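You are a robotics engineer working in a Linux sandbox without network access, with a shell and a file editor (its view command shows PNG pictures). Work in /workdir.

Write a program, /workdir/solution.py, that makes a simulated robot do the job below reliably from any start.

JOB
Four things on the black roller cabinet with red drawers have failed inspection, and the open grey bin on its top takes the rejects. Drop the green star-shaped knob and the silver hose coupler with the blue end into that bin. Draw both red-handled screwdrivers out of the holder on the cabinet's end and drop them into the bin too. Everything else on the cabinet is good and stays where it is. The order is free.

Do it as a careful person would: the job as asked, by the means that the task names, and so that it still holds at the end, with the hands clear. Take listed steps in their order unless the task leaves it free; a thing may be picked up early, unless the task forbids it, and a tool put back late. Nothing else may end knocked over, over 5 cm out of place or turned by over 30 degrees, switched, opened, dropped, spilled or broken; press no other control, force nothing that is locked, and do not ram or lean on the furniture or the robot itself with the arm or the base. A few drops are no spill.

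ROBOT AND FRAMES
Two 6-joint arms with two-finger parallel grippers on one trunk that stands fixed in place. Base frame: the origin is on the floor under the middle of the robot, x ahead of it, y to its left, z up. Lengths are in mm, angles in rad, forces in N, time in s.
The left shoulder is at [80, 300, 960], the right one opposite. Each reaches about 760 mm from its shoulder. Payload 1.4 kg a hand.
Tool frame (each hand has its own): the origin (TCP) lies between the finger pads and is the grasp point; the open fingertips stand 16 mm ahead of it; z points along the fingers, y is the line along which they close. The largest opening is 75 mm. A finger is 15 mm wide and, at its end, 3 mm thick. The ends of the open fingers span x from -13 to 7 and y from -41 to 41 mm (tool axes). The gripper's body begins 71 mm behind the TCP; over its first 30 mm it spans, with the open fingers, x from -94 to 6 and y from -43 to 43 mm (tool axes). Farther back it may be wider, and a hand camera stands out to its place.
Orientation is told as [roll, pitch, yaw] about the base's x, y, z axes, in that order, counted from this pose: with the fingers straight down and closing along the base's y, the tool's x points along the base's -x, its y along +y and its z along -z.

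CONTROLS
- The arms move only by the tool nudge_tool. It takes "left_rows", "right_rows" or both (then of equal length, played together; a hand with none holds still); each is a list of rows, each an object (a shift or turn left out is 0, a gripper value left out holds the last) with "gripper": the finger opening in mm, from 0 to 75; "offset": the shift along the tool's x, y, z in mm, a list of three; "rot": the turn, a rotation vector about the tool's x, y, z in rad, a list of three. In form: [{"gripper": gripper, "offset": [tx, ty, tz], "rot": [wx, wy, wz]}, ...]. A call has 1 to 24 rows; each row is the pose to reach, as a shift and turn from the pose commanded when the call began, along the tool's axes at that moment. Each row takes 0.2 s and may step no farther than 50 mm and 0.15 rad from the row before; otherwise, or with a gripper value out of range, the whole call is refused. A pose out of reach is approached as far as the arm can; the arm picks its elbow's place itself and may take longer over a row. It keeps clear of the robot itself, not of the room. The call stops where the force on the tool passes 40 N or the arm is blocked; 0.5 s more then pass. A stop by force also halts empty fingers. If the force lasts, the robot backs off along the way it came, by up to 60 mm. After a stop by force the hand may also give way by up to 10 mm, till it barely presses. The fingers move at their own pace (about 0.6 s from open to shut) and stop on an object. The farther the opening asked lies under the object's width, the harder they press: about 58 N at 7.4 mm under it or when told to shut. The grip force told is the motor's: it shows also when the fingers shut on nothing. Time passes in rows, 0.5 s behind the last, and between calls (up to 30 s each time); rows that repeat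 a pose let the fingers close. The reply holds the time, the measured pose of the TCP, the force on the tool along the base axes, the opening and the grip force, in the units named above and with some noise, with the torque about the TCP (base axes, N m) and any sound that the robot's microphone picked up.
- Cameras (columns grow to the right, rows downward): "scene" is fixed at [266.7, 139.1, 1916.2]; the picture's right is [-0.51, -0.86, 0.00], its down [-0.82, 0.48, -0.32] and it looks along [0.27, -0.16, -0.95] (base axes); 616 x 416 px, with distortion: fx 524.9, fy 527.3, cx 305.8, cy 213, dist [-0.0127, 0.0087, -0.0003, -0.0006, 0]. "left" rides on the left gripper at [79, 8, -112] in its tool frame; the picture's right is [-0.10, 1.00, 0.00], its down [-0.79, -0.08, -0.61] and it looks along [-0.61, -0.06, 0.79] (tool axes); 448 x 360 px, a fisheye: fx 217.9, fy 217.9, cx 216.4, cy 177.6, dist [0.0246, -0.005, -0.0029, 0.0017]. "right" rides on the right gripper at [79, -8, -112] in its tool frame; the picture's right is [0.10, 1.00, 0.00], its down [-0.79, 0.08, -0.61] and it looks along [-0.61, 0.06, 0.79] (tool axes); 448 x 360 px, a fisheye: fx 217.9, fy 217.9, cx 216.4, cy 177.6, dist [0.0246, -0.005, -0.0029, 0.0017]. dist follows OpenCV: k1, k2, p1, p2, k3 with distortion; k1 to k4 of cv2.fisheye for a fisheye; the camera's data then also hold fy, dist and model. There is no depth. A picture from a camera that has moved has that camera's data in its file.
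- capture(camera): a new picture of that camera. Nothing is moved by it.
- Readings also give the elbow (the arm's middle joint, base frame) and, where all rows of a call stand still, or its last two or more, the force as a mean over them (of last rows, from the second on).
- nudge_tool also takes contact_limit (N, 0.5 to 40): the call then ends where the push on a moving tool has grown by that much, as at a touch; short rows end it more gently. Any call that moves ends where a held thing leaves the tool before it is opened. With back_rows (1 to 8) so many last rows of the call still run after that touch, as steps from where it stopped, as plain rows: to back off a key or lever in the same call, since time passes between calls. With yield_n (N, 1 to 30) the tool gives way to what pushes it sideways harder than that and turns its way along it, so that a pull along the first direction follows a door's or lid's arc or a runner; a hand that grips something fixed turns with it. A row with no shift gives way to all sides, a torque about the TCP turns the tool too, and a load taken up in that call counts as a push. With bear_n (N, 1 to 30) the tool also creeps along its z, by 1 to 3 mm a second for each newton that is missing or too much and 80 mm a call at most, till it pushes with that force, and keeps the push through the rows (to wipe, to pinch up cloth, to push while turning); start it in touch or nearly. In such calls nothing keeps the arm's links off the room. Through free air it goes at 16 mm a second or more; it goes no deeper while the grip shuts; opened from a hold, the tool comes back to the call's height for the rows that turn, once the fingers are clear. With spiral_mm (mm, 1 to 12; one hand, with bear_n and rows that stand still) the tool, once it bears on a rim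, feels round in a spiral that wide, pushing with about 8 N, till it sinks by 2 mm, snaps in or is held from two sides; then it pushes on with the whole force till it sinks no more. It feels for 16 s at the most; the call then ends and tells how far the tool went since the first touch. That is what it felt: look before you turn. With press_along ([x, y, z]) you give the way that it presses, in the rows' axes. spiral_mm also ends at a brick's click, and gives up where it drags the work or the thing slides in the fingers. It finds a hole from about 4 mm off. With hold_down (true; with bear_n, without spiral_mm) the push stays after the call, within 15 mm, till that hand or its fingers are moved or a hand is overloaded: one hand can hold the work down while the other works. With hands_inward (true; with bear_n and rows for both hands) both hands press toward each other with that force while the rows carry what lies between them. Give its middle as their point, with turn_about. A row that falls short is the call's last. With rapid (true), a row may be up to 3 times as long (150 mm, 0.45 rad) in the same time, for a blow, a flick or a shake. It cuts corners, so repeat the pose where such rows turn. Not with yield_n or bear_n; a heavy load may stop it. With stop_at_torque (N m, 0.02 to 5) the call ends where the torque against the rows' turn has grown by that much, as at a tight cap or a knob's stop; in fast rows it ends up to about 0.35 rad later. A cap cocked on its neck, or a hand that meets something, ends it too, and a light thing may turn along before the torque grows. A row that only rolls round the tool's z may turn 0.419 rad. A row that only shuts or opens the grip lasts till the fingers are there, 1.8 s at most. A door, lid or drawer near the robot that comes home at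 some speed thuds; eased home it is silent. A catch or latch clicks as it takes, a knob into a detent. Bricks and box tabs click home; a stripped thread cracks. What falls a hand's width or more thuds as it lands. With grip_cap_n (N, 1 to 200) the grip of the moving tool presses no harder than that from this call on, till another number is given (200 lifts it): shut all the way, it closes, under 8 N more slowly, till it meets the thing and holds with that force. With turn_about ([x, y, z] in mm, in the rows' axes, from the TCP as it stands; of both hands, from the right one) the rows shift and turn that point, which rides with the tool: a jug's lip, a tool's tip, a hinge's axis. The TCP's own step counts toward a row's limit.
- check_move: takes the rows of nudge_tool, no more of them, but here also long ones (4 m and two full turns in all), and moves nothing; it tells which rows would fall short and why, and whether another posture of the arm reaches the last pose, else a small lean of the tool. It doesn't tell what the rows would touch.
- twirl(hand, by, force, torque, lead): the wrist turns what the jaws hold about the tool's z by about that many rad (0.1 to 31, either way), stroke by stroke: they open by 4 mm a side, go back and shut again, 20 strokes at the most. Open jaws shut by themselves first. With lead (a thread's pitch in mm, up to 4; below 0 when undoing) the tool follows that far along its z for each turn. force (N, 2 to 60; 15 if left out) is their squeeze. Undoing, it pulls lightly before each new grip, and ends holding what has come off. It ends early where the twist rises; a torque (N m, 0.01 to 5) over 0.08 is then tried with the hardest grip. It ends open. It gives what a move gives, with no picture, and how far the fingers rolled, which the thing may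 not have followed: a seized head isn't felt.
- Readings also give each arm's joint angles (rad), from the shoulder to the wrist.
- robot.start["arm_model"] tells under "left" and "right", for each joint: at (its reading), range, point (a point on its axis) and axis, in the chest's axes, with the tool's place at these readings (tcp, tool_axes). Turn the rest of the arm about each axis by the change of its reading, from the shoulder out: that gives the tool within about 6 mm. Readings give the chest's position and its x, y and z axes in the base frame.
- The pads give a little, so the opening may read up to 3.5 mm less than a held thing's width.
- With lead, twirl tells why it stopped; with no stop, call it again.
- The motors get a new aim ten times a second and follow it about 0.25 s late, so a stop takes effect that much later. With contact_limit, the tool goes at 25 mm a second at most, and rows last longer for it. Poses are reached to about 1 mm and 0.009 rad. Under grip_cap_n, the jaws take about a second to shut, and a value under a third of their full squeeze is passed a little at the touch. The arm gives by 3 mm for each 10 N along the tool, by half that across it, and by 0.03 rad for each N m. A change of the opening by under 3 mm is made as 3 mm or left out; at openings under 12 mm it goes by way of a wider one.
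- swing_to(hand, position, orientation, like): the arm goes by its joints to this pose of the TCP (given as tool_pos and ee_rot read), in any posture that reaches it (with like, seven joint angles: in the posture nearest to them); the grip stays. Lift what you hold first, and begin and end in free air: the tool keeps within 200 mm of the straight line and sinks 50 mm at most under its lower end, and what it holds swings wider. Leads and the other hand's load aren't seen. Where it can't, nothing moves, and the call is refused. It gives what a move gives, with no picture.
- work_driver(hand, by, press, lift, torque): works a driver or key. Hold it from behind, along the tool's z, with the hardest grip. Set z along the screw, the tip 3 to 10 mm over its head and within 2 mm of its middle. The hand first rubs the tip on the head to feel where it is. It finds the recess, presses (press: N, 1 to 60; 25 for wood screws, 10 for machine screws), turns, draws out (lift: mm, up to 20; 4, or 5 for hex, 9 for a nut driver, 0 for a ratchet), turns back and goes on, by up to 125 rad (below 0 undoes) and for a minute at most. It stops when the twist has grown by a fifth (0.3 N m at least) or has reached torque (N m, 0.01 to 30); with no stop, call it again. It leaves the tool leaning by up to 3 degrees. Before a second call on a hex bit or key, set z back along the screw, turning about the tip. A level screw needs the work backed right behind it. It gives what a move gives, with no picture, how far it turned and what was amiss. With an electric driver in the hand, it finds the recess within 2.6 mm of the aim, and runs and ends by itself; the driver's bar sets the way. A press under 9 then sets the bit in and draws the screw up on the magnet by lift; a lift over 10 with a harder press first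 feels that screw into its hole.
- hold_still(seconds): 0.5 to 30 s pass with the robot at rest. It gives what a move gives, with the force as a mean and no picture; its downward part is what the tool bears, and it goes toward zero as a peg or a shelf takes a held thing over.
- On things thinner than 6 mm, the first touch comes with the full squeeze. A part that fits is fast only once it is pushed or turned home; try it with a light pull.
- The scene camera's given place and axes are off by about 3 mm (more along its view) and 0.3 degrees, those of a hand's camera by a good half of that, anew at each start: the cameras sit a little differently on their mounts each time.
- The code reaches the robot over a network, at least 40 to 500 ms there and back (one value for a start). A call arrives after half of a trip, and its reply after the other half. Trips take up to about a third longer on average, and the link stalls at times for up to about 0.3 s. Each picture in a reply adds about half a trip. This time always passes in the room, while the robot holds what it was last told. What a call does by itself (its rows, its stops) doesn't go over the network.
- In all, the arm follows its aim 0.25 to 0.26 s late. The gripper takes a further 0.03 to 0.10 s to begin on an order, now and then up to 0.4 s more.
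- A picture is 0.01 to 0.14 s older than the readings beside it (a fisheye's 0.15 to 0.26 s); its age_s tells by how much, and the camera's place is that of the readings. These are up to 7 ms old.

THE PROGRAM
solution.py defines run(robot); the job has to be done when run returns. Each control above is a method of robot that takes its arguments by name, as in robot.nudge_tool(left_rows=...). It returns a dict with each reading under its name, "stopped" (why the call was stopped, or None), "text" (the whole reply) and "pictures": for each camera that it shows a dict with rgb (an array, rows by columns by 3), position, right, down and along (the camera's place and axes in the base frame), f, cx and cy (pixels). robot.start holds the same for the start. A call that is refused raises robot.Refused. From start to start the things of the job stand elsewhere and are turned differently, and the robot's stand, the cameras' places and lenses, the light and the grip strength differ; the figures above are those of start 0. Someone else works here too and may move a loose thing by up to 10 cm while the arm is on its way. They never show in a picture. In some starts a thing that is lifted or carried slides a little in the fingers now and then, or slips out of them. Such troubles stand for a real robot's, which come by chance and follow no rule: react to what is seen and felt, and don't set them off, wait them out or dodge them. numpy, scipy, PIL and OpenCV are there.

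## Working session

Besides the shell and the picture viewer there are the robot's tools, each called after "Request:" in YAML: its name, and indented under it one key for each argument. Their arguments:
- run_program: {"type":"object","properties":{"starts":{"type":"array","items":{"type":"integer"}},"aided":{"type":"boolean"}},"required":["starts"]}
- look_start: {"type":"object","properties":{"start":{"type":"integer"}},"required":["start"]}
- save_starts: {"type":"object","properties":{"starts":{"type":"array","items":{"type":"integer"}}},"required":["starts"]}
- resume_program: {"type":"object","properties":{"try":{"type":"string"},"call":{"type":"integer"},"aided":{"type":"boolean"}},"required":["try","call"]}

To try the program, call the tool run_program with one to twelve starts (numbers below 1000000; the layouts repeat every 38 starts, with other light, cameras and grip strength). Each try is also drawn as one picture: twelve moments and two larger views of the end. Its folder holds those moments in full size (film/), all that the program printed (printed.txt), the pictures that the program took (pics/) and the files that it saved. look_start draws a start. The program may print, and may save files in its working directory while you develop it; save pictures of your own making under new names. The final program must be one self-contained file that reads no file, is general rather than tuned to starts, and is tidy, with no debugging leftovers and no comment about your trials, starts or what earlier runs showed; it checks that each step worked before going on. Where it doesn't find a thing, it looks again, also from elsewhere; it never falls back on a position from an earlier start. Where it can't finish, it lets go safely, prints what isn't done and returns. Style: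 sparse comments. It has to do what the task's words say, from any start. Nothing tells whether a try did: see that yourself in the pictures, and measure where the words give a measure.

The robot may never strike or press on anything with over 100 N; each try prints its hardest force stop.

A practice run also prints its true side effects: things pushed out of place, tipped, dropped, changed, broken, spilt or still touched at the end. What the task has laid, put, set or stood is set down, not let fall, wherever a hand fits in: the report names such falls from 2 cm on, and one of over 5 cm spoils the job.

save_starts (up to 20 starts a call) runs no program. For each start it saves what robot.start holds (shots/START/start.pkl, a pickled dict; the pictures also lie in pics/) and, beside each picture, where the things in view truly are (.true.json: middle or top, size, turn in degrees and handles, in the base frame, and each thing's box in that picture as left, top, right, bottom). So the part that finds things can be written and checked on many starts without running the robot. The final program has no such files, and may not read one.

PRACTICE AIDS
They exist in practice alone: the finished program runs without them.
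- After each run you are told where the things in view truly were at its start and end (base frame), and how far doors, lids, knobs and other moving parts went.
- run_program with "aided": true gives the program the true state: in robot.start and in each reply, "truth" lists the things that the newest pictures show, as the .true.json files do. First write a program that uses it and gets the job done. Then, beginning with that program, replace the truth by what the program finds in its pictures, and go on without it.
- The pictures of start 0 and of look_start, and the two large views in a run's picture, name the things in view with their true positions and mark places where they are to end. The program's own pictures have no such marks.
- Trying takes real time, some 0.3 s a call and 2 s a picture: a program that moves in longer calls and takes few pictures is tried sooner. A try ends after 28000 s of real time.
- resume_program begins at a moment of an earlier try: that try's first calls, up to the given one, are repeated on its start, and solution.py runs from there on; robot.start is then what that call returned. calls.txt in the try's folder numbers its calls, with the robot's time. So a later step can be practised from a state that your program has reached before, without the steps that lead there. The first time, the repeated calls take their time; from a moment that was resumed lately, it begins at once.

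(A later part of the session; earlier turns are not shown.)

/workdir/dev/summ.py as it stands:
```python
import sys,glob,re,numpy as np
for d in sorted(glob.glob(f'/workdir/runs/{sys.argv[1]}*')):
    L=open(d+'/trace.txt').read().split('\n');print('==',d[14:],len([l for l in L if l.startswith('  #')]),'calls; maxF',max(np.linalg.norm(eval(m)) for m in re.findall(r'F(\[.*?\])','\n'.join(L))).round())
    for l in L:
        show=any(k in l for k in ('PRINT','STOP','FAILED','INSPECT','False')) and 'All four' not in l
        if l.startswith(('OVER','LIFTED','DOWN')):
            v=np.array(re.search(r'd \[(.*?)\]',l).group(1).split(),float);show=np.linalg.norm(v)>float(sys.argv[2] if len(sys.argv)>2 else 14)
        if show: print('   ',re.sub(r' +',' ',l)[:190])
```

Request:
run_program:
  starts: [1,2,3,6,8,9,14,15,19,27]
  aided: true

```text
start 1: the program ran to its end; ended at 272 s after 133 calls; force stops 0; side effects: none; picture: runs/009_start1/film.png
truly, at the start (base frame, mm): quick coupler middle [397.0, -62.0, 932.0], turned 125.0 degrees; order bin middle [551.0, -5.0, 950.0], turned -45.0 degrees; star knob middle [420.0, 101.0, 910.0], turned -40.0 degrees; screwdriver middle [459.0, 245.0, 910.0], turned 153.0 degrees; screwdriver middle [484.0, 270.0, 910.0], turned 153.0 degrees; impact socket middle [410.0, -35.0, 813.0], turned 45.0 degrees; impact socket middle [375.0, 0.0, 813.0], turned 45.0 degrees; top cabinet drawer middle [603.0, -168.0, 810.0], slid to 0.0 (shut 0.0, open 360.0); bearing flange middle [636.0, -233.0, 930.0], turned 45.0 degrees; fifth cabinet drawer middle [604.0, -167.0, 730.0], slid to 0.0 (shut 0.0, open 360.0); fourth cabinet drawer middle [604.0, -167.0, 650.0], slid to 0.0 (shut 0.0, open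 360.0); shop rag middle [687.0, -156.0, 912.0], its own corners [[771.0, -184.0, 901.0], [715.0, -100.0, 901.0], [604.0, -185.0, 936.0], [693.0, -108.0, 906.0]], 44% lying open; push rod middle [719.0, -296.0, 904.0], turned 60.0 degrees
truly, at the end (base frame, mm): quick coupler middle [460.0, -47.0, 924.0], turned -139.0 degrees; order bin middle [551.0, -6.0, 950.0], turned -44.0 degrees; star knob middle [511.0, -42.0, 922.0], turned -53.0 degrees; screwdriver middle [533.0, 10.0, 916.0], turned -126.0 degrees; screwdriver middle [563.0, 6.0, 932.0], turned 81.0 degrees
truly, parts that move: top cabinet drawer slides from 0 (shut) to 360 (open) mm: 0 at the start, 0 to 0 on the way, 0 at the end; fifth cabinet drawer slides from 0 (shut) to 360 (open) mm: 0 at the start, 0 to 0 on the way, 0 at the end; fourth cabinet drawer slides from 0 (shut) to 360 (open) mm: 0 at the start, 0 to 0 on the way, 0 at the end; wrench socket turns from 0 (shut) to 360 (open) degrees: -0 at the start, -0 to -0 on the way, -0 at the end; wrench trigger slides from 0 (shut) to 6 (open) mm: -0 at the start, -0 to -0 on the way, -0 at the end; wrench direction slider slides from 0 (shut) to 16 (open) mm: 0 at the start, 0 to 0 on the way, 0 at the end
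The knob is not where it was.
All four rejects are in the bin.

start 2: the program ran to its end; ended at 326 s after 155 calls; force stops 0; side effects: none; picture: runs/009_start2/film.png
truly, at the start (base frame, mm): quick coupler middle [443.0, -53.0, 932.0], turned -30.0 degrees; order bin middle [612.0, -28.0, 950.0], turned 50.0 degrees; star knob middle [389.0, -8.0, 910.0], turned 37.0 degrees; screwdriver middle [459.0, 175.0, 910.0], turned 153.0 degrees; screwdriver middle [484.0, 199.0, 910.0], turned 153.0 degrees; top cabinet drawer middle [603.0, -238.0, 810.0], slid to 0.0 (shut 0.0, open 360.0); bearing flange middle [636.0, -304.0, 930.0], turned 45.0 degrees; fifth cabinet drawer middle [604.0, -238.0, 730.0], slid to 0.0 (shut 0.0, open 360.0); fourth cabinet drawer middle [604.0, -238.0, 650.0], slid to 0.0 (shut 0.0, open 360.0); shop rag middle [687.0, -226.0, 912.0], its own corners [[771.0, -254.0, 901.0], [715.0, -171.0, 901.0], [604.0, -256.0, 936.0], [693.0, -179.0, 906.0]], 44% lying open; push rod middle [719.0, -366.0, 904.0], turned 60.0 degrees; third cabinet drawer middle [596.0, -245.0, 546.0], slid to 0.0 (shut 0.0, open 360.0)
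truly, at the end (base frame, mm): quick coupler middle [554.0, -46.0, 936.0], turned -115.0 degrees; order bin middle [613.0, -27.0, 950.0], turned 50.0 degrees; star knob middle [526.0, -3.0, 928.0], turned 131.0 degrees; screwdriver middle [600.0, -36.0, 916.0], turned -60.0 degrees; screwdriver middle [629.0, -27.0, 916.0], turned -68.0 degrees; bearing flange middle [636.0, -304.0, 930.0], turned 45.0 degrees
truly, parts that move: top cabinet drawer slides from 0 (shut) to 360 (open) mm: 0 at the start, 0 to 0 on the way, 0 at the end; fifth cabinet drawer slides from 0 (shut) to 360 (open) mm: 0 at the start, 0 to 0 on the way, 0 at the end; fourth cabinet drawer slides from 0 (shut) to 360 (open) mm: 0 at the start, 0 to 0 on the way, 0 at the end; third cabinet drawer slides from 0 (shut) to 360 (open) mm: 0 at the start, 0 to 0 on the way, 0 at the end; wrench socket turns from 0 (shut) to 360 (open) degrees: -0 at the start, -0 to -0 on the way, -0 at the end; wrench trigger slides from 0 (shut) to 6 (open) mm: -0 at the start, -0 to -0 on the way, -0 at the end; wrench direction slider slides from 0 (shut) to 16 (open) mm: 0 at the start, 0 to 0 on the way, 0 at the end
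Not done. Not seen in the bin: 1 coupler

start 3: the program ran to its end; ended at 220 s after 111 calls; force stops 0; side effects: none; picture: runs/009_start3/film.png
truly, at the start (base frame, mm): quick coupler middle [436.0, 57.0, 932.0], turned 119.0 degrees; order bin middle [607.0, 25.0, 950.0], turned 131.0 degrees; star knob middle [504.0, 105.0, 910.0], turned 148.0 degrees; screwdriver middle [494.0, 281.0, 910.0], turned 153.0 degrees; screwdriver middle [519.0, 305.0, 910.0], turned 153.0 degrees; impact socket middle [516.0, -71.0, 813.0], turned 45.0 degrees; impact socket middle [481.0, -35.0, 813.0], turned 45.0 degrees; impact socket middle [410.0, 35.0, 813.0], turned 45.0 degrees; bearing flange middle [672.0, -198.0, 930.0], turned 45.0 degrees; top cabinet drawer middle [639.0, -132.0, 810.0], slid to 0.0 (shut 0.0, open 360.0); impact socket middle [445.0, 0.0, 813.0], turned 45.0 degrees; fifth cabinet drawer middle [639.0, -132.0, 730.0], slid to 0.0 (shut 0.0, open 360.0); push rod middle [754.0, -260.0, 904.0], turned 60.0 degrees; shop rag middle [722.0, -120.0, 912.0], its own corners [[806.0, -148.0, 901.0], [750.0, -65.0, 901.0], [639.0, -150.0, 936.0], [728.0, -72.0, 906.0]], 44% lying open; fourth cabinet drawer middle [639.0, -132.0, 650.0], slid to 0.0 (shut 0.0, open 360.0); wrench battery pack middle [783.0, -398.0, 969.0], turned 145.0 degrees
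truly, at the end (base frame, mm): quick coupler middle [561.0, 39.0, 921.0], turned -86.0 degrees; order bin middle [607.0, 26.0, 950.0], turned 130.0 degrees; star knob middle [599.0, 0.0, 943.0], turned 156.0 degrees; screwdriver middle [630.0, 9.0, 916.0], turned 19.0 degrees; screwdriver middle [659.0, -1.0, 936.0], turned 41.0 degrees
truly, parts that move: top cabinet drawer slides from 0 (shut) to 360 (open) mm: 0 at the start, 0 to 0 on the way, 0 at the end; fifth cabinet drawer slides from 0 (shut) to 360 (open) mm: 0 at the start, 0 to 0 on the way, 0 at the end; fourth cabinet drawer slides from 0 (shut) to 360 (open) mm: 0 at the start, 0 to 0 on the way, 0 at the end; wrench socket turns from 0 (shut) to 360 (open) degrees: -0 at the start, -0 to -0 on the way, -0 at the end; wrench trigger slides from 0 (shut) to 6 (open) mm: -0 at the start, -0 to -0 on the way, -0 at the end; wrench direction slider slides from 0 (shut) to 16 (open) mm: 0 at the start, 0 to 0 on the way, 0 at the end
All four rejects are in the bin.

start 6: the program ran to its end; ended at 238 s after 122 calls; force stops 0; side effects: none; picture: runs/009_start6/film.png
truly, at the start (base frame, mm): quick coupler middle [394.0, -87.0, 932.0], turned -152.0 degrees; order bin middle [618.0, 58.0, 950.0], turned 152.0 degrees; star knob middle [464.0, 133.0, 910.0], turned -24.0 degrees; screwdriver middle [459.0, 245.0, 910.0], turned 153.0 degrees; screwdriver middle [484.0, 270.0, 910.0], turned 153.0 degrees; impact socket middle [445.0, -71.0, 813.0], turned 45.0 degrees; impact socket middle [410.0, -35.0, 813.0], turned 45.0 degrees; impact socket middle [375.0, 0.0, 813.0], turned 45.0 degrees; top cabinet drawer middle [603.0, -168.0, 810.0], slid to 0.0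 (shut 0.0, open 360.0); bearing flange middle [636.0, -233.0, 930.0], turned 45.0 degrees; fifth cabinet drawer middle [604.0, -167.0, 730.0], slid to 0.0 (shut 0.0, open 360.0); fourth cabinet drawer middle [604.0, -167.0, 650.0], slid to 0.0 (shut 0.0, open 360.0); shop rag middle [687.0, -156.0, 912.0], its own corners [[771.0, -184.0, 901.0], [715.0, -100.0, 901.0], [604.0, -185.0, 936.0], [693.0, -108.0, 906.0]], 44% lying open; push rod middle [719.0, -296.0, 904.0], turned 60.0 degrees
truly, at the end (base frame, mm): quick coupler middle [590.0, 17.0, 921.0], turned 157.0 degrees; order bin middle [618.0, 58.0, 950.0], turned 152.0 degrees; star knob middle [633.0, 68.0, 914.0], turned -18.0 degrees; screwdriver middle [658.0, 36.0, 916.0], turned 55.0 degrees; screwdriver middle [597.0, 76.0, 916.0], turned 44.0 degrees
truly, parts that move: top cabinet drawer slides from 0 (shut) to 360 (open) mm: 0 at the start, 0 to 0 on the way, 0 at the end; fifth cabinet drawer slides from 0 (shut) to 360 (open) mm: 0 at the start, 0 to 0 on the way, 0 at the end; fourth cabinet drawer slides from 0 (shut) to 360 (open) mm: 0 at the start, 0 to 0 on the way, 0 at the end; wrench socket turns from 0 (shut) to 360 (open) degrees: -0 at the start, -0 to -0 on the way, -0 at the end; wrench trigger slides from 0 (shut) to 6 (open) mm: -0 at the start, -0 to -0 on the way, -0 at the end; wrench direction slider slides from 0 (shut) to 16 (open) mm: 0 at the start, 0 to 0 on the way, 0 at the end
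The knob is not where it was.
What is left is out of the hands' reach.
Not done. Not seen in the bin: 1 coupler

start 8: the program ran to its end; ended at 266 s after 126 calls; force stops 0; side effects: none; picture: runs/009_start8/film.png
truly, at the start (base frame, mm): quick coupler middle [375.0, 4.0, 932.0], turned 59.0 degrees; order bin middle [637.0, -52.0, 950.0], turned 134.0 degrees; star knob middle [582.0, 119.0, 910.0], turned 12.0 degrees; screwdriver middle [530.0, 245.0, 910.0], turned 153.0 degrees; screwdriver middle [554.0, 270.0, 910.0], turned 153.0 degrees; impact socket middle [516.0, -71.0, 813.0], turned 45.0 degrees; impact socket middle [481.0, -35.0, 813.0], turned 45.0 degrees; impact socket middle [445.0, 0.0, 813.0], turned 45.0 degrees; top cabinet drawer middle [674.0, -168.0, 810.0], slid to 0.0 (shut 0.0, open 360.0); bearing flange middle [707.0, -233.0, 930.0], turned 45.0 degrees; fifth cabinet drawer middle [674.0, -167.0, 730.0], slid to 0.0 (shut 0.0, open 360.0); fourth cabinet drawer middle [674.0, -167.0, 650.0], slid to 0.0 (shut 0.0, open 360.0); shop rag middle [758.0, -156.0, 912.0], its own corners [[842.0, -184.0, 901.0], [785.0, -100.0, 901.0], [675.0, -185.0, 936.0], [763.0, -108.0, 906.0]], 44% lying open; push rod middle [790.0, -296.0, 904.0], turned 60.0 degrees
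truly, at the end (base frame, mm): quick coupler middle [605.0, -133.0, 921.0], turned 14.0 degrees; order bin middle [638.0, -51.0, 950.0], turned 134.0 degrees; star knob middle [655.0, -95.0, 926.0], turned 10.0 degrees; screwdriver middle [644.0, -67.0, 916.0], turned 17.0 degrees; screwdriver middle [649.0, -39.0, 916.0], turned 12.0 degrees
truly, parts that move: top cabinet drawer slides from 0 (shut) to 360 (open) mm: 0 at the start, 0 to 0 on the way, 0 at the end; fifth cabinet drawer slides from 0 (shut) to 360 (open) mm: 0 at the start, 0 to 0 on the way, 0 at the end; fourth cabinet drawer slides from 0 (shut) to 360 (open) mm: 0 at the start, 0 to 0 on the way, 0 at the end; wrench socket turns from 0 (shut) to 360 (open) degrees: -0 at the start, -0 to -0 on the way, -0 at the end; wrench trigger slides from 0 (shut) to 6 (open) mm: -0 at the start, -0 to -0 on the way, -0 at the end; wrench direction slider slides from 0 (shut) to 16 (open) mm: 0 at the start, 0 to 0 on the way, 0 at the end
The coupler is not where it was.
All four rejects are in the bin.

start 9: the program ran to its end; ended at 239 s after 116 calls; force stops 1, the hardest at 42 N; side effects: none; picture: runs/009_start9/film.png
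truly, at the start (base frame, mm): quick coupler middle [395.0, -63.0, 932.0], turned 22.0 degrees; order bin middle [612.0, -97.0, 950.0], turned 110.0 degrees; star knob middle [493.0, 31.0, 910.0], turned 28.0 degrees; screwdriver middle [530.0, 175.0, 910.0], turned 153.0 degrees; screwdriver middle [554.0, 199.0, 910.0], turned 153.0 degrees; top cabinet drawer middle [674.0, -238.0, 810.0], slid to 0.0 (shut 0.0, open 360.0); bearing flange middle [707.0, -304.0, 930.0], turned 45.0 degrees; fifth cabinet drawer middle [674.0, -238.0, 730.0], slid to 0.0 (shut 0.0, open 360.0); fourth cabinet drawer middle [674.0, -238.0, 650.0], slid to 0.0 (shut 0.0, open 360.0)
truly, at the end (base frame, mm): quick coupler middle [524.0, -110.0, 961.0], turned 49.0 degrees; order bin middle [611.0, -93.0, 950.0], turned 110.0 degrees; star knob middle [649.0, -89.0, 927.0], turned 11.0 degrees; screwdriver middle [615.0, -117.0, 926.0], turned -3.0 degrees; screwdriver middle [618.0, -78.0, 916.0], turned -8.0 degrees
truly, parts that move: top cabinet drawer slides from 0 (shut) to 360 (open) mm: 0 at the start, 0 to 0 on the way, 0 at the end; fifth cabinet drawer slides from 0 (shut) to 360 (open) mm: 0 at the start, 0 to 0 on the way, 0 at the end; fourth cabinet drawer slides from 0 (shut) to 360 (open) mm: 0 at the start, 0 to 0 on the way, 0 at the end; wrench socket turns from 0 (shut) to 360 (open) degrees: -0 at the start, -0 to -0 on the way, -0 at the end; wrench trigger slides from 0 (shut) to 6 (open) mm: -0 at the start, -0 to -0 on the way, -0 at the end; wrench direction slider slides from 0 (shut) to 16 (open) mm: 0 at the start, 0 to 0 on the way, 0 at the end
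The knob could not be gripped.
All four rejects are in the bin.

start 14: the program ran to its end; ended at 228 s after 109 calls; force stops 0; side effects: none; picture: runs/009_start14/film.png
truly, at the start (base frame, mm): quick coupler middle [376.0, -276.0, 932.0], turned -103.0 degrees; order bin middle [559.0, 6.0, 950.0], turned 96.0 degrees; star knob middle [399.0, -178.0, 910.0], turned 62.0 degrees; screwdriver middle [301.0, -2.0, 910.0], turned -162.0 degrees; screwdriver middle [301.0, 33.0, 910.0], turned -162.0 degrees; top cabinet drawer middle [695.0, -192.0, 810.0], slid to 0.0 (shut 0.0, open 360.0); fifth cabinet drawer middle [695.0, -191.0, 730.0], slid to 0.0 (shut 0.0, open 360.0); bearing flange middle [765.0, -215.0, 930.0], turned 90.0 degrees; fourth cabinet drawer middle [695.0, -191.0, 650.0], slid to 0.0 (shut 0.0, open 360.0)
truly, at the end (base frame, mm): quick coupler middle [488.0, 31.0, 921.0], turned 133.0 degrees; order bin middle [560.0, 6.0, 950.0], turned 96.0 degrees; star knob middle [560.0, 49.0, 923.0], turned 95.0 degrees; screwdriver middle [579.0, 8.0, 916.0], turned 41.0 degrees; screwdriver middle [552.0, 23.0, 916.0], turned 30.0 degrees
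truly, parts that move: top cabinet drawer slides from 0 (shut) to 360 (open) mm: 0 at the start, 0 to 0 on the way, 0 at the end; fifth cabinet drawer slides from 0 (shut) to 360 (open) mm: 0 at the start, 0 to 0 on the way, 0 at the end; fourth cabinet drawer slides from 0 (shut) to 360 (open) mm: 0 at the start, 0 to 0 on the way, 0 at the end; wrench socket turns from 0 (shut) to 360 (open) degrees: -0 at the start, -0 to -0 on the way, -0 at the end; wrench trigger slides from 0 (shut) to 6 (open) mm: -0 at the start, -0 to -0 on the way, -0 at the end; wrench direction slider slides from 0 (shut) to 16 (open) mm: 0 at the start, 0 to 0 on the way, 0 at the end
All four rejects are in the bin.

start 15: the program ran to its end; ended at 217 s after 110 calls; force stops 0; side effects: none; picture: runs/009_start15/film.png
truly, at the start (base frame, mm): quick coupler middle [472.0, -47.0, 932.0], turned -108.0 degrees; order bin middle [645.0, 48.0, 950.0], turned -52.0 degrees; star knob middle [459.0, 68.0, 910.0], turned 116.0 degrees; screwdriver middle [530.0, 245.0, 910.0], turned 153.0 degrees; screwdriver middle [554.0, 270.0, 910.0], turned 153.0 degrees; impact socket middle [516.0, -71.0, 813.0], turned 45.0 degrees; impact socket middle [481.0, -35.0, 813.0], turned 45.0 degrees; impact socket middle [445.0, 0.0, 813.0], turned 45.0 degrees; top cabinet drawer middle [674.0, -168.0, 810.0], slid to 0.0 (shut 0.0, open 360.0); bearing flange middle [707.0, -233.0, 930.0], turned 45.0 degrees; fifth cabinet drawer middle [674.0, -167.0, 730.0], slid to 0.0 (shut 0.0, open 360.0); fourth cabinet drawer middle [674.0, -167.0, 650.0], slid to 0.0 (shut 0.0, open 360.0); shop rag middle [758.0, -156.0, 912.0], its own corners [[842.0, -184.0, 901.0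], [785.0, -100.0, 901.0], [675.0, -185.0, 936.0], [763.0, -108.0, 906.0]], 44% lying open; push rod middle [790.0, -296.0, 904.0], turned 60.0 degrees; wrench battery pack middle [818.0, -433.0, 969.0], turned 145.0 degrees
truly, at the end (base frame, mm): quick coupler middle [609.0, 51.0, 921.0], turned -49.0 degrees; order bin middle [646.0, 49.0, 950.0], turned -52.0 degrees; star knob middle [612.0, -5.0, 928.0], turned -106.0 degrees; screwdriver middle [610.0, 95.0, 916.0], turned 42.0 degrees; screwdriver middle [661.0, 58.0, 916.0], turned 71.0 degrees
truly, parts that move: top cabinet drawer slides from 0 (shut) to 360 (open) mm: 0 at the start, 0 to 0 on the way, 0 at the end; fifth cabinet drawer slides from 0 (shut) to 360 (open) mm: 0 at the start, 0 to 0 on the way, 0 at the end; fourth cabinet drawer slides from 0 (shut) to 360 (open) mm: 0 at the start, 0 to 0 on the way, 0 at the end; wrench socket turns from 0 (shut) to 360 (open) degrees: -0 at the start, -0 to -0 on the way, -0 at the end; wrench trigger slides from 0 (shut) to 6 (open) mm: -0 at the start, -0 to -0 on the way, -0 at the end
All four rejects are in the bin.

start 19: the program ran to its end; ended at 291 s after 126 calls; force stops 0; side effects: none; picture: runs/009_start19/film.png
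truly, at the start (base frame, mm): quick coupler middle [473.0, -216.0, 932.0], turned -94.0 degrees; order bin middle [649.0, -58.0, 950.0], turned 48.0 degrees; star knob middle [431.0, -42.0, 910.0], turned -173.0 degrees; screwdriver middle [494.0, 139.0, 910.0], turned 153.0 degrees; screwdriver middle [519.0, 164.0, 910.0], turned 153.0 degrees; top cabinet drawer middle [639.0, -274.0, 810.0], slid to 0.0 (shut 0.0, open 360.0); bearing flange middle [672.0, -339.0, 930.0], turned 45.0 degrees; fifth cabinet drawer middle [639.0, -273.0, 730.0], slid to 0.0 (shut 0.0, open 360.0); fourth cabinet drawer middle [639.0, -273.0, 650.0], slid to 0.0 (shut 0.0, open 360.0); shop rag middle [722.0, -262.0, 912.0], its own corners [[806.0, -290.0, 901.0], [750.0, -206.0, 901.0], [639.0, -291.0, 936.0], [728.0, -214.0, 906.0]], 44% lying open
truly, at the end (base frame, mm): quick coupler middle [691.0, -47.0, 921.0], turned 146.0 degrees; order bin middle [650.0, -58.0, 950.0], turned 48.0 degrees; star knob middle [735.0, -76.0, 914.0], turned -7.0 degrees; screwdriver middle [630.0, -71.0, 916.0], turned -67.0 degrees; screwdriver middle [627.0, -94.0, 934.0], turned -33.0 degrees; bearing flange middle [672.0, -339.0, 930.0], turned 45.0 degrees
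truly, parts that move: top cabinet drawer slides from 0 (shut) to 360 (open) mm: 0 at the start, 0 to 0 on the way, 0 at the end; fifth cabinet drawer slides from 0 (shut) to 360 (open) mm: 0 at the start, 0 to 0 on the way, 0 at the end; fourth cabinet drawer slides from 0 (shut) to 360 (open) mm: 0 at the start, 0 to 0 on the way, 0 at the end; wrench socket turns from 0 (shut) to 360 (open) degrees: -0 at the start, -0 to -0 on the way, -0 at the end; wrench trigger slides from 0 (shut) to 6 (open) mm: -0 at the start, -0 to -0 on the way, -0 at the end; wrench direction slider slides from 0 (shut) to 16 (open) mm: 0 at the start, 0 to 0 on the way, 0 at the end; third cabinet drawer slides from 0 (shut) to 360 (open) mm: 0 at the start, 0 to 0 on the way, 0 at the end
The coupler is not where it was.
All four rejects are in the bin.

start 27: the program ran to its end; ended at 228 s after 109 calls; force stops 0; side effects: none; picture: runs/009_start27/film.png
truly, at the start (base frame, mm): quick coupler middle [421.0, -18.0, 932.0], turned 165.0 degrees; order bin middle [588.0, -63.0, 950.0], turned 135.0 degrees; star knob middle [490.0, 103.0, 910.0], turned -69.0 degrees; screwdriver middle [494.0, 210.0, 910.0], turned 153.0 degrees; screwdriver middle [519.0, 235.0, 910.0], turned 153.0 degrees; impact socket middle [410.0, -35.0, 813.0], turned 45.0 degrees; top cabinet drawer middle [639.0, -203.0, 810.0], slid to 0.0 (shut 0.0, open 360.0); bearing flange middle [672.0, -269.0, 930.0], turned 45.0 degrees; fifth cabinet drawer middle [639.0, -202.0, 730.0], slid to 0.0 (shut 0.0, open 360.0); fourth cabinet drawer middle [639.0, -202.0, 650.0], slid to 0.0 (shut 0.0, open 360.0); shop rag middle [722.0, -191.0, 912.0], its own corners [[806.0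, -219.0, 901.0], [750.0, -136.0, 901.0], [639.0, -220.0, 936.0], [728.0, -143.0, 906.0]], 44% lying open; push rod middle [754.0, -331.0, 904.0], turned 60.0 degrees
truly, at the end (base frame, mm): quick coupler middle [534.0, -101.0, 921.0], turned -59.0 degrees; order bin middle [587.0, -62.0, 950.0], turned 135.0 degrees; star knob middle [579.0, -85.0, 942.0], turned -57.0 degrees; screwdriver middle [621.0, -97.0, 916.0], turned 35.0 degrees; screwdriver middle [601.0, -49.0, 918.0], turned 10.0 degrees
truly, parts that move: top cabinet drawer slides from 0 (shut) to 360 (open) mm: 0 at the start, 0 to 0 on the way, 0 at the end; fifth cabinet drawer slides from 0 (shut) to 360 (open) mm: 0 at the start, 0 to 0 on the way, 0 at the end; fourth cabinet drawer slides from 0 (shut) to 360 (open) mm: 0 at the start, 0 to 0 on the way, 0 at the end; wrench socket turns from 0 (shut) to 360 (open) degrees: -0 at the start, -0 to -0 on the way, -0 at the end; wrench trigger slides from 0 (shut) to 6 (open) mm: -0 at the start, -0 to -0 on the way, -0 at the end; wrench direction slider slides from 0 (shut) to 16 (open) mm: 0 at the start, 0 to 0 on the way, 0 at the end
All four rejects are in the bin.
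```

```bash
cd /workdir/dev && python3 summ.py 009
```

```text
== 009_start1 133 calls; maxF 14.0
    PRINT The knob is not where it was.
    INSPECT kn[513.1 121.3 910. ] -> kn[511.6 122. 910. ]
== 009_start14 109 calls; maxF 11.0
== 009_start15 110 calls; maxF 16.0
== 009_start19 126 calls; maxF 14.0
    PRINT The coupler is not where it was.
    INSPECT co[ 561.9 -222.1 932. ] -> co[ 561.8 -224.6 932. ]
    INSPECT co[ 561.7 -222.4 932. ] -> co[ 562. -223.4 932. ]
== 009_start2 155 calls; maxF 12.0
    RELEASE False sc[ 596. 10.1 1029.7]ax[-0.3 0.8 0.6]
    CLOSE_IN False [581.9 -7.8 984.7] [ 0.1 0.3 -10.1] -9
    PRINT Not done. Not seen in the bin: 1 coupler
== 009_start27 109 calls; maxF 15.0
== 009_start3 111 calls; maxF 15.0
== 009_start6 122 calls; maxF 12.0
    PRINT The knob is not where it was.
    INSPECT kn[534.4 164.5 910. ] -> kn[534.4 164.5 910. ]
    INSPECT co[ 620.2 -184. 917. ]ax[0.7 0.7 0. ] -> kn[534.2 164.3 910. ]
    INSPECT kn[534.2 164.3 910. ] -> kn[533.2 164.9 910. ]
    INSPECT co[ 621.9 -185. 917. ]ax[0.6 0.8 0. ] -> co[ 621.9 -185. 917. ]ax[0.6 0.8 0. ]
    PRINT What is left is out of the hands' reach.
    PRINT Not done. Not seen in the bin: 1 coupler
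== 009_start8 126 calls; maxF 13.0
    PRINT The coupler is not where it was.
    INSPECT co[438.1 -28.6 932. ] -> co[437.7 -28.6 932. ]
== 009_start9 116 calls; maxF 34.0
     #93 196.0 l n7 [465.6, 55.3, 945.5] F[0.4, 0.6, 5.1] op75.0 g0.0 STOP stopped in row 5 (left hand): the force on the tool passed its limit at 42 N (the readings are from after the stop); th
    CLOSE_IN False [485.9 33.4 920. ] [-23. 20.2 25.1] -20
    PRINT The knob could not be gripped.
    INSPECT kn[491.9 31.6 910. ] -> kn[491.9 31.6 910. ]
```

```bash
cd /workdir/dev && wc -l p*.py spy.py && cat p5.py
```

```text
  302 p1.py
  228 p2.py
  209 p3.py
  180 p3b.py
  159 p4.py
  238 p5.py
   60 spy.py
 1376 total


# ---------------------------------------------------------------- the job

PARK = {"left": np.array([0.55, -0.45, 1.75, 1.0, 0, 0]), "right": np.array([-0.55, -0.45, 1.75, 1.0, 0, 0])}
ROUNDS = 16
TOUCH = 25


class Job:
    def __init__(self, robot):
        self.rig, self.world = Rig(robot), World()
        self.released, self.binned = dict.fromkeys(WANTED, 0), dict.fromkeys(WANTED, 0)
        self.failures = []

    def around(self, hand):
        return replace(self.world, idle_arm=(other(hand), self.rig.joints(other(hand))))

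    def travel(self, hand, goal, opening=None, held=None):
        widest = max(opening or 0, self.rig.opening(hand))
        path = plan_path(self.around(hand), hand, self.rig.joints(hand), goal, widest, held)
        return path is not None and self.rig.follow(hand, path, opening)

    def park(self):
        for hand in sorted(HANDS, key=lambda h: -np.abs(self.rig.joints(h) - PARK[h]).max()):
            for _ in range(3):
                if np.abs(self.rig.joints(hand) - PARK[hand]).max() < 0.15 or self.travel(hand, PARK[hand]):
                    break
                pos, rot = self.rig.pose(hand)
                self.rig.line(hand, pos + 40 * unit(UP - rot[:, 2]), rot, 8, contact_limit=TOUCH)

    def rise(self):
        """Take the hands from their start, beside the cabinet, out of the fixed camera's way."""
        for hand in HANDS:
            pos, rot = self.rig.pose(hand)
            if self.rig.line(hand, pos + 90 * UP, rot, 25):
                self.rig.follow(hand, np.linspace(self.rig.joints(hand), PARK[hand], 50))

    def view_from(self, hand, points, distance, lean, roll=None):
        start = self.rig.joints(hand)
        if roll is not None:
            start[5] = roll
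        for goal in plan_views(self.around(hand), hand, np.array(points, float), distance, lean, start):
            if self.travel(hand, goal, LOOKING_OPEN):
                return self.rig.look(hand, landmarks(self.world) if self.world.bin else ())
        return None

    def views(self):
        """The fixed camera's view, then, for as long as more are asked for, each hand's from several places."""
        yield self.rig.scene()
        if self.world.cabinet:
            places = self.world.cabinet.at([(x, y, RIM_Z) for x, y in ((110, 110), (110, -110), (300, -110), (300, 110))])
        else:
            places = [(520, y, RIM_Z) for y in (200, 0, -200)]
        for hand in HANDS:
            for place in places:
                if view := self.view_from(hand, [place], 330, UP):
                    yield view
            self.park()
        yield self.rig.scene()

    def locate_cabinet(self):
        found = next(filter(None, map(find_cabinet, self.views())), None)
        if found:
            self.world.cabinet, self.world.holder_y = found
        self.park()
        return found is not None

    def survey(self):
        """Find the bin, count what is in it and find what is not; False if the bin is nowhere."""
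        world, found_bin = self.world, None
        loose = {kind: [] for kind in WANTED}
        for view in self.views():
            found_bin = found_bin or find_bin(view, world)
            if not found_bin:
                continue
            world.bin = found_bin
            for kind in WANTED:
                if len(loose[kind]) + self.binned[kind] < WANTED[kind]:
                    things, share = find_loose(view, world, kind)
                    loose[kind] = max(loose[kind], things, key=len)
                    # One thing may hide another, so those let go in the bin count once their colour shows there.
                    seen = max(2 if share > 1.2 else 1, self.released[kind]) if share > 0.15 else 0
                    self.binned[kind] = min(max(seen, self.binned[kind]), WANTED[kind] - len(loose[kind]))
            world.things = sum(loose.values(), [])
            if len(world.things) + sum(self.binned.values()) >= sum(WANTED.values()):
                break
        world.bin_level = BIN_FLOOR + WIDTH["screwdriver"] * any(self.binned.values())
        self.park()
        return found_bin is not None

    def calibrate(self):
        points = [coloured_corners(mark).mean(0) for mark in landmarks(self.world)]
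        for hand in HANDS:
            homeward = unit((BASE[hand] - np.mean(points, 0)) * [1, 1, 0])
            for lean, roll in ((UP + 0.8 * homeward, 0), (UP, 2.5), (UP, -2.5)):
                self.view_from(hand, points, 350, lean, roll)
            self.park()

    def inspect(self, thing):
        """Measure from close by how a thing lies."""
        hand = min(HANDS, key=lambda h: np.linalg.norm(thing.pos - BASE[h]))
        place = coloured_corners(thing).mean(0)
        homeward = unit((BASE[hand] - place) * [1, 1, 0])
        leans = [UP] + [UP + turn(2, angle) @ homeward for angle in (1.5, -1.5)]
        views = [view for lean in leans if (view := self.view_from(hand, [place], 230, lean))]
        self.park()
        rest = self.world.without(thing).things
        views = [view for view in views if sight(view, thing)[1] > 0.1]
        if views:
            self.world.things = rest + [fit_any_pose(views, thing, rest)]

    def choose(self):
        """The next thing and its grasp. The long screwdrivers go first, while the bin is empty."""
        for least in (4, 0, -4):
            options = []
            for thing in self.world.things:
                tried = [old for kind, old in self.failures if kind == thing.kind]
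                for score, grasp, _ in plan_transfers(self.world, thing, least):
                    again = sum(np.linalg.norm(old.pos - grasp.pos) < 15 and angle_between(old.rot, grasp.rot) < 0.4 for old in tried)
                    options.append((score + 100 * (thing.kind == "screwdriver") - 15 * len(tried) - 20 * again, thing, grasp))
            if options:
                return max(options, key=lambda option: option[0])[1:]
        return None

    def close_in(self, reach, pos):
        """Feel along a reach's way in; True if the hand got there, or all but."""
        rig, hand = self.rig, reach.hand
        if all(rig.line(hand, pos + share * reach.entry, reach.rot, step, contact_limit=TOUCH) for share, step in ((0.35, 10), (0, 5))):
            rig.settle(hand, pos, reach.rot, contact_limit=TOUCH)
        return np.linalg.norm(rig.pose(hand)[0] - pos) < 9

    def pick(self, thing, grasp):
        """Grip and lift a thing. Gives the thing in the tool frame, or None with the hand empty."""
        rig, hand = self.rig, grasp.hand
        if not self.travel(hand, solve(hand, grasp.pos + grasp.entry, grasp.rot), grasp.opening):
            return None
        shift, quality = sight(rig.look(hand, landmarks(self.world)), outline(self.world, thing))
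        doubted = sum(np.linalg.norm(old.pos - grasp.pos) < 15 for _, old in self.failures) >= 2
        if quality > 0.22 and np.linalg.norm(shift) < 15:
            pos = grasp.pos + (shift @ grasp.rot[:, 1]) * grasp.rot[:, 1]
        elif doubted:
            pos = grasp.pos
        else:
            print(f"The {thing.kind} is not where it was.")
            return None
        rig.settle(hand, pos + grasp.entry, grasp.rot)
        if self.close_in(grasp, pos):
            rig.grip(hand, 0)
            if rig.holds(hand, thing.kind):
                lifted = rig.line(hand, pos + grasp.exit, grasp.rot, 16)
                if not rig.holds(hand, thing.kind):
                    print(f"The {thing.kind} slipped out while it was lifted.")
                    return None
                if lifted:
                    return thing.seen_from(grasp.pos, grasp.rot)
                self.put_back(grasp, pos)
                return None
            rig.grip(hand, grasp.opening)
        print(f"The {thing.kind} could not be gripped.")
        rig.line(hand, pos + grasp.entry, grasp.rot, 10, contact_limit=TOUCH)
        return None

    def put_back(self, grasp, pos):
        self.rig.line(grasp.hand, pos, grasp.rot, 8, contact_limit=TOUCH)
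        self.rig.grip(grasp.hand, grasp.opening)
        self.rig.line(grasp.hand, pos + grasp.entry, grasp.rot, 10, contact_limit=TOUCH)

    def deliver(self, held, grasp):
        """Let go of the held thing in the bin, or else where it came from; True for the bin."""
        rig, hand = self.rig, grasp.hand
        for least in (6, 6, 6, 2, -2):
            for drop in plan_drops(self.around(hand), hand, held, least):
                if self.travel(hand, solve(hand, drop.pos + drop.entry, drop.rot), held=held) and self.release(held, drop):
                    return True
                if not rig.holds(hand, held.kind):
                    print(f"The {held.kind} slipped out while it was carried.")
                    return False
        print(f"There is no way into the bin with the {held.kind}.")
        self.travel(hand, solve(hand, grasp.pos + grasp.exit, grasp.rot), held=held)
        self.put_back(grasp, grasp.pos)
        return False

    def release(self, held, drop):
        """From over the bin: lower the held thing, let go and come up again."""
        rig, hand, last = self.rig, drop.hand, self.world.bin
        self.world.bin = track_bin(rig.scene(), last)
        if self.world.bin is not last or not rig.holds(hand, held.kind):
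            return False
        arrived = self.close_in(drop, drop.pos)
        balls = held.moved(*rig.pose(hand)).balls()[:, :3]
        inside = self.world.off_bin(balls).max() < 0 and balls[:, 2].min() < BIN_FRONT + 15
        done = (arrived or inside) and rig.holds(hand, held.kind)
        if done:
            rig.grip(hand, drop.opening)
            self.released[held.kind] += 1
        rig.line(hand, drop.pos + drop.exit, drop.rot, 12)
        return done

    def work(self):
        self.rise()
        if not (self.locate_cabinet() and self.survey()):
            print("The cabinet with its bin was not found.")
            return
        self.world.clutter = find_clutter(self.rig.scene(), self.world)
        self.calibrate()
        for _ in range(ROUNDS):
            if not self.survey() or not self.world.things:
                return
            troubled = {kind for kind, _ in self.failures}
            for thing in list(self.world.things):
                if not self.world.in_holder(thing) and (thing.axis[2] < 0.95 or thing.kind in troubled):
                    self.inspect(thing)
            if not (choice := self.choose()):
                print("What is left is out of the hands' reach.")
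                return
            thing, grasp = choice
            held = self.pick(thing, grasp)
            if held:
                self.world = self.world.without(thing)
            if not (held and self.deliver(held, grasp)):
                self.failures.append((thing.kind, grasp))
            self.park()
        self.survey()

    def report(self):
        missing = [f"{count - self.binned[kind]} {kind}" for kind, count in WANTED.items() if self.binned[kind] < count]
        print("Not done. Not seen in the bin: " + ", ".join(missing) if missing else "All four rejects are in the bin.")


def run(robot):
    job = Job(robot)
    try:
        job.work()
    except robot.Refused as refusal:
        print(f"A move was refused: {refusal}")
        job.park()
    job.report()
```

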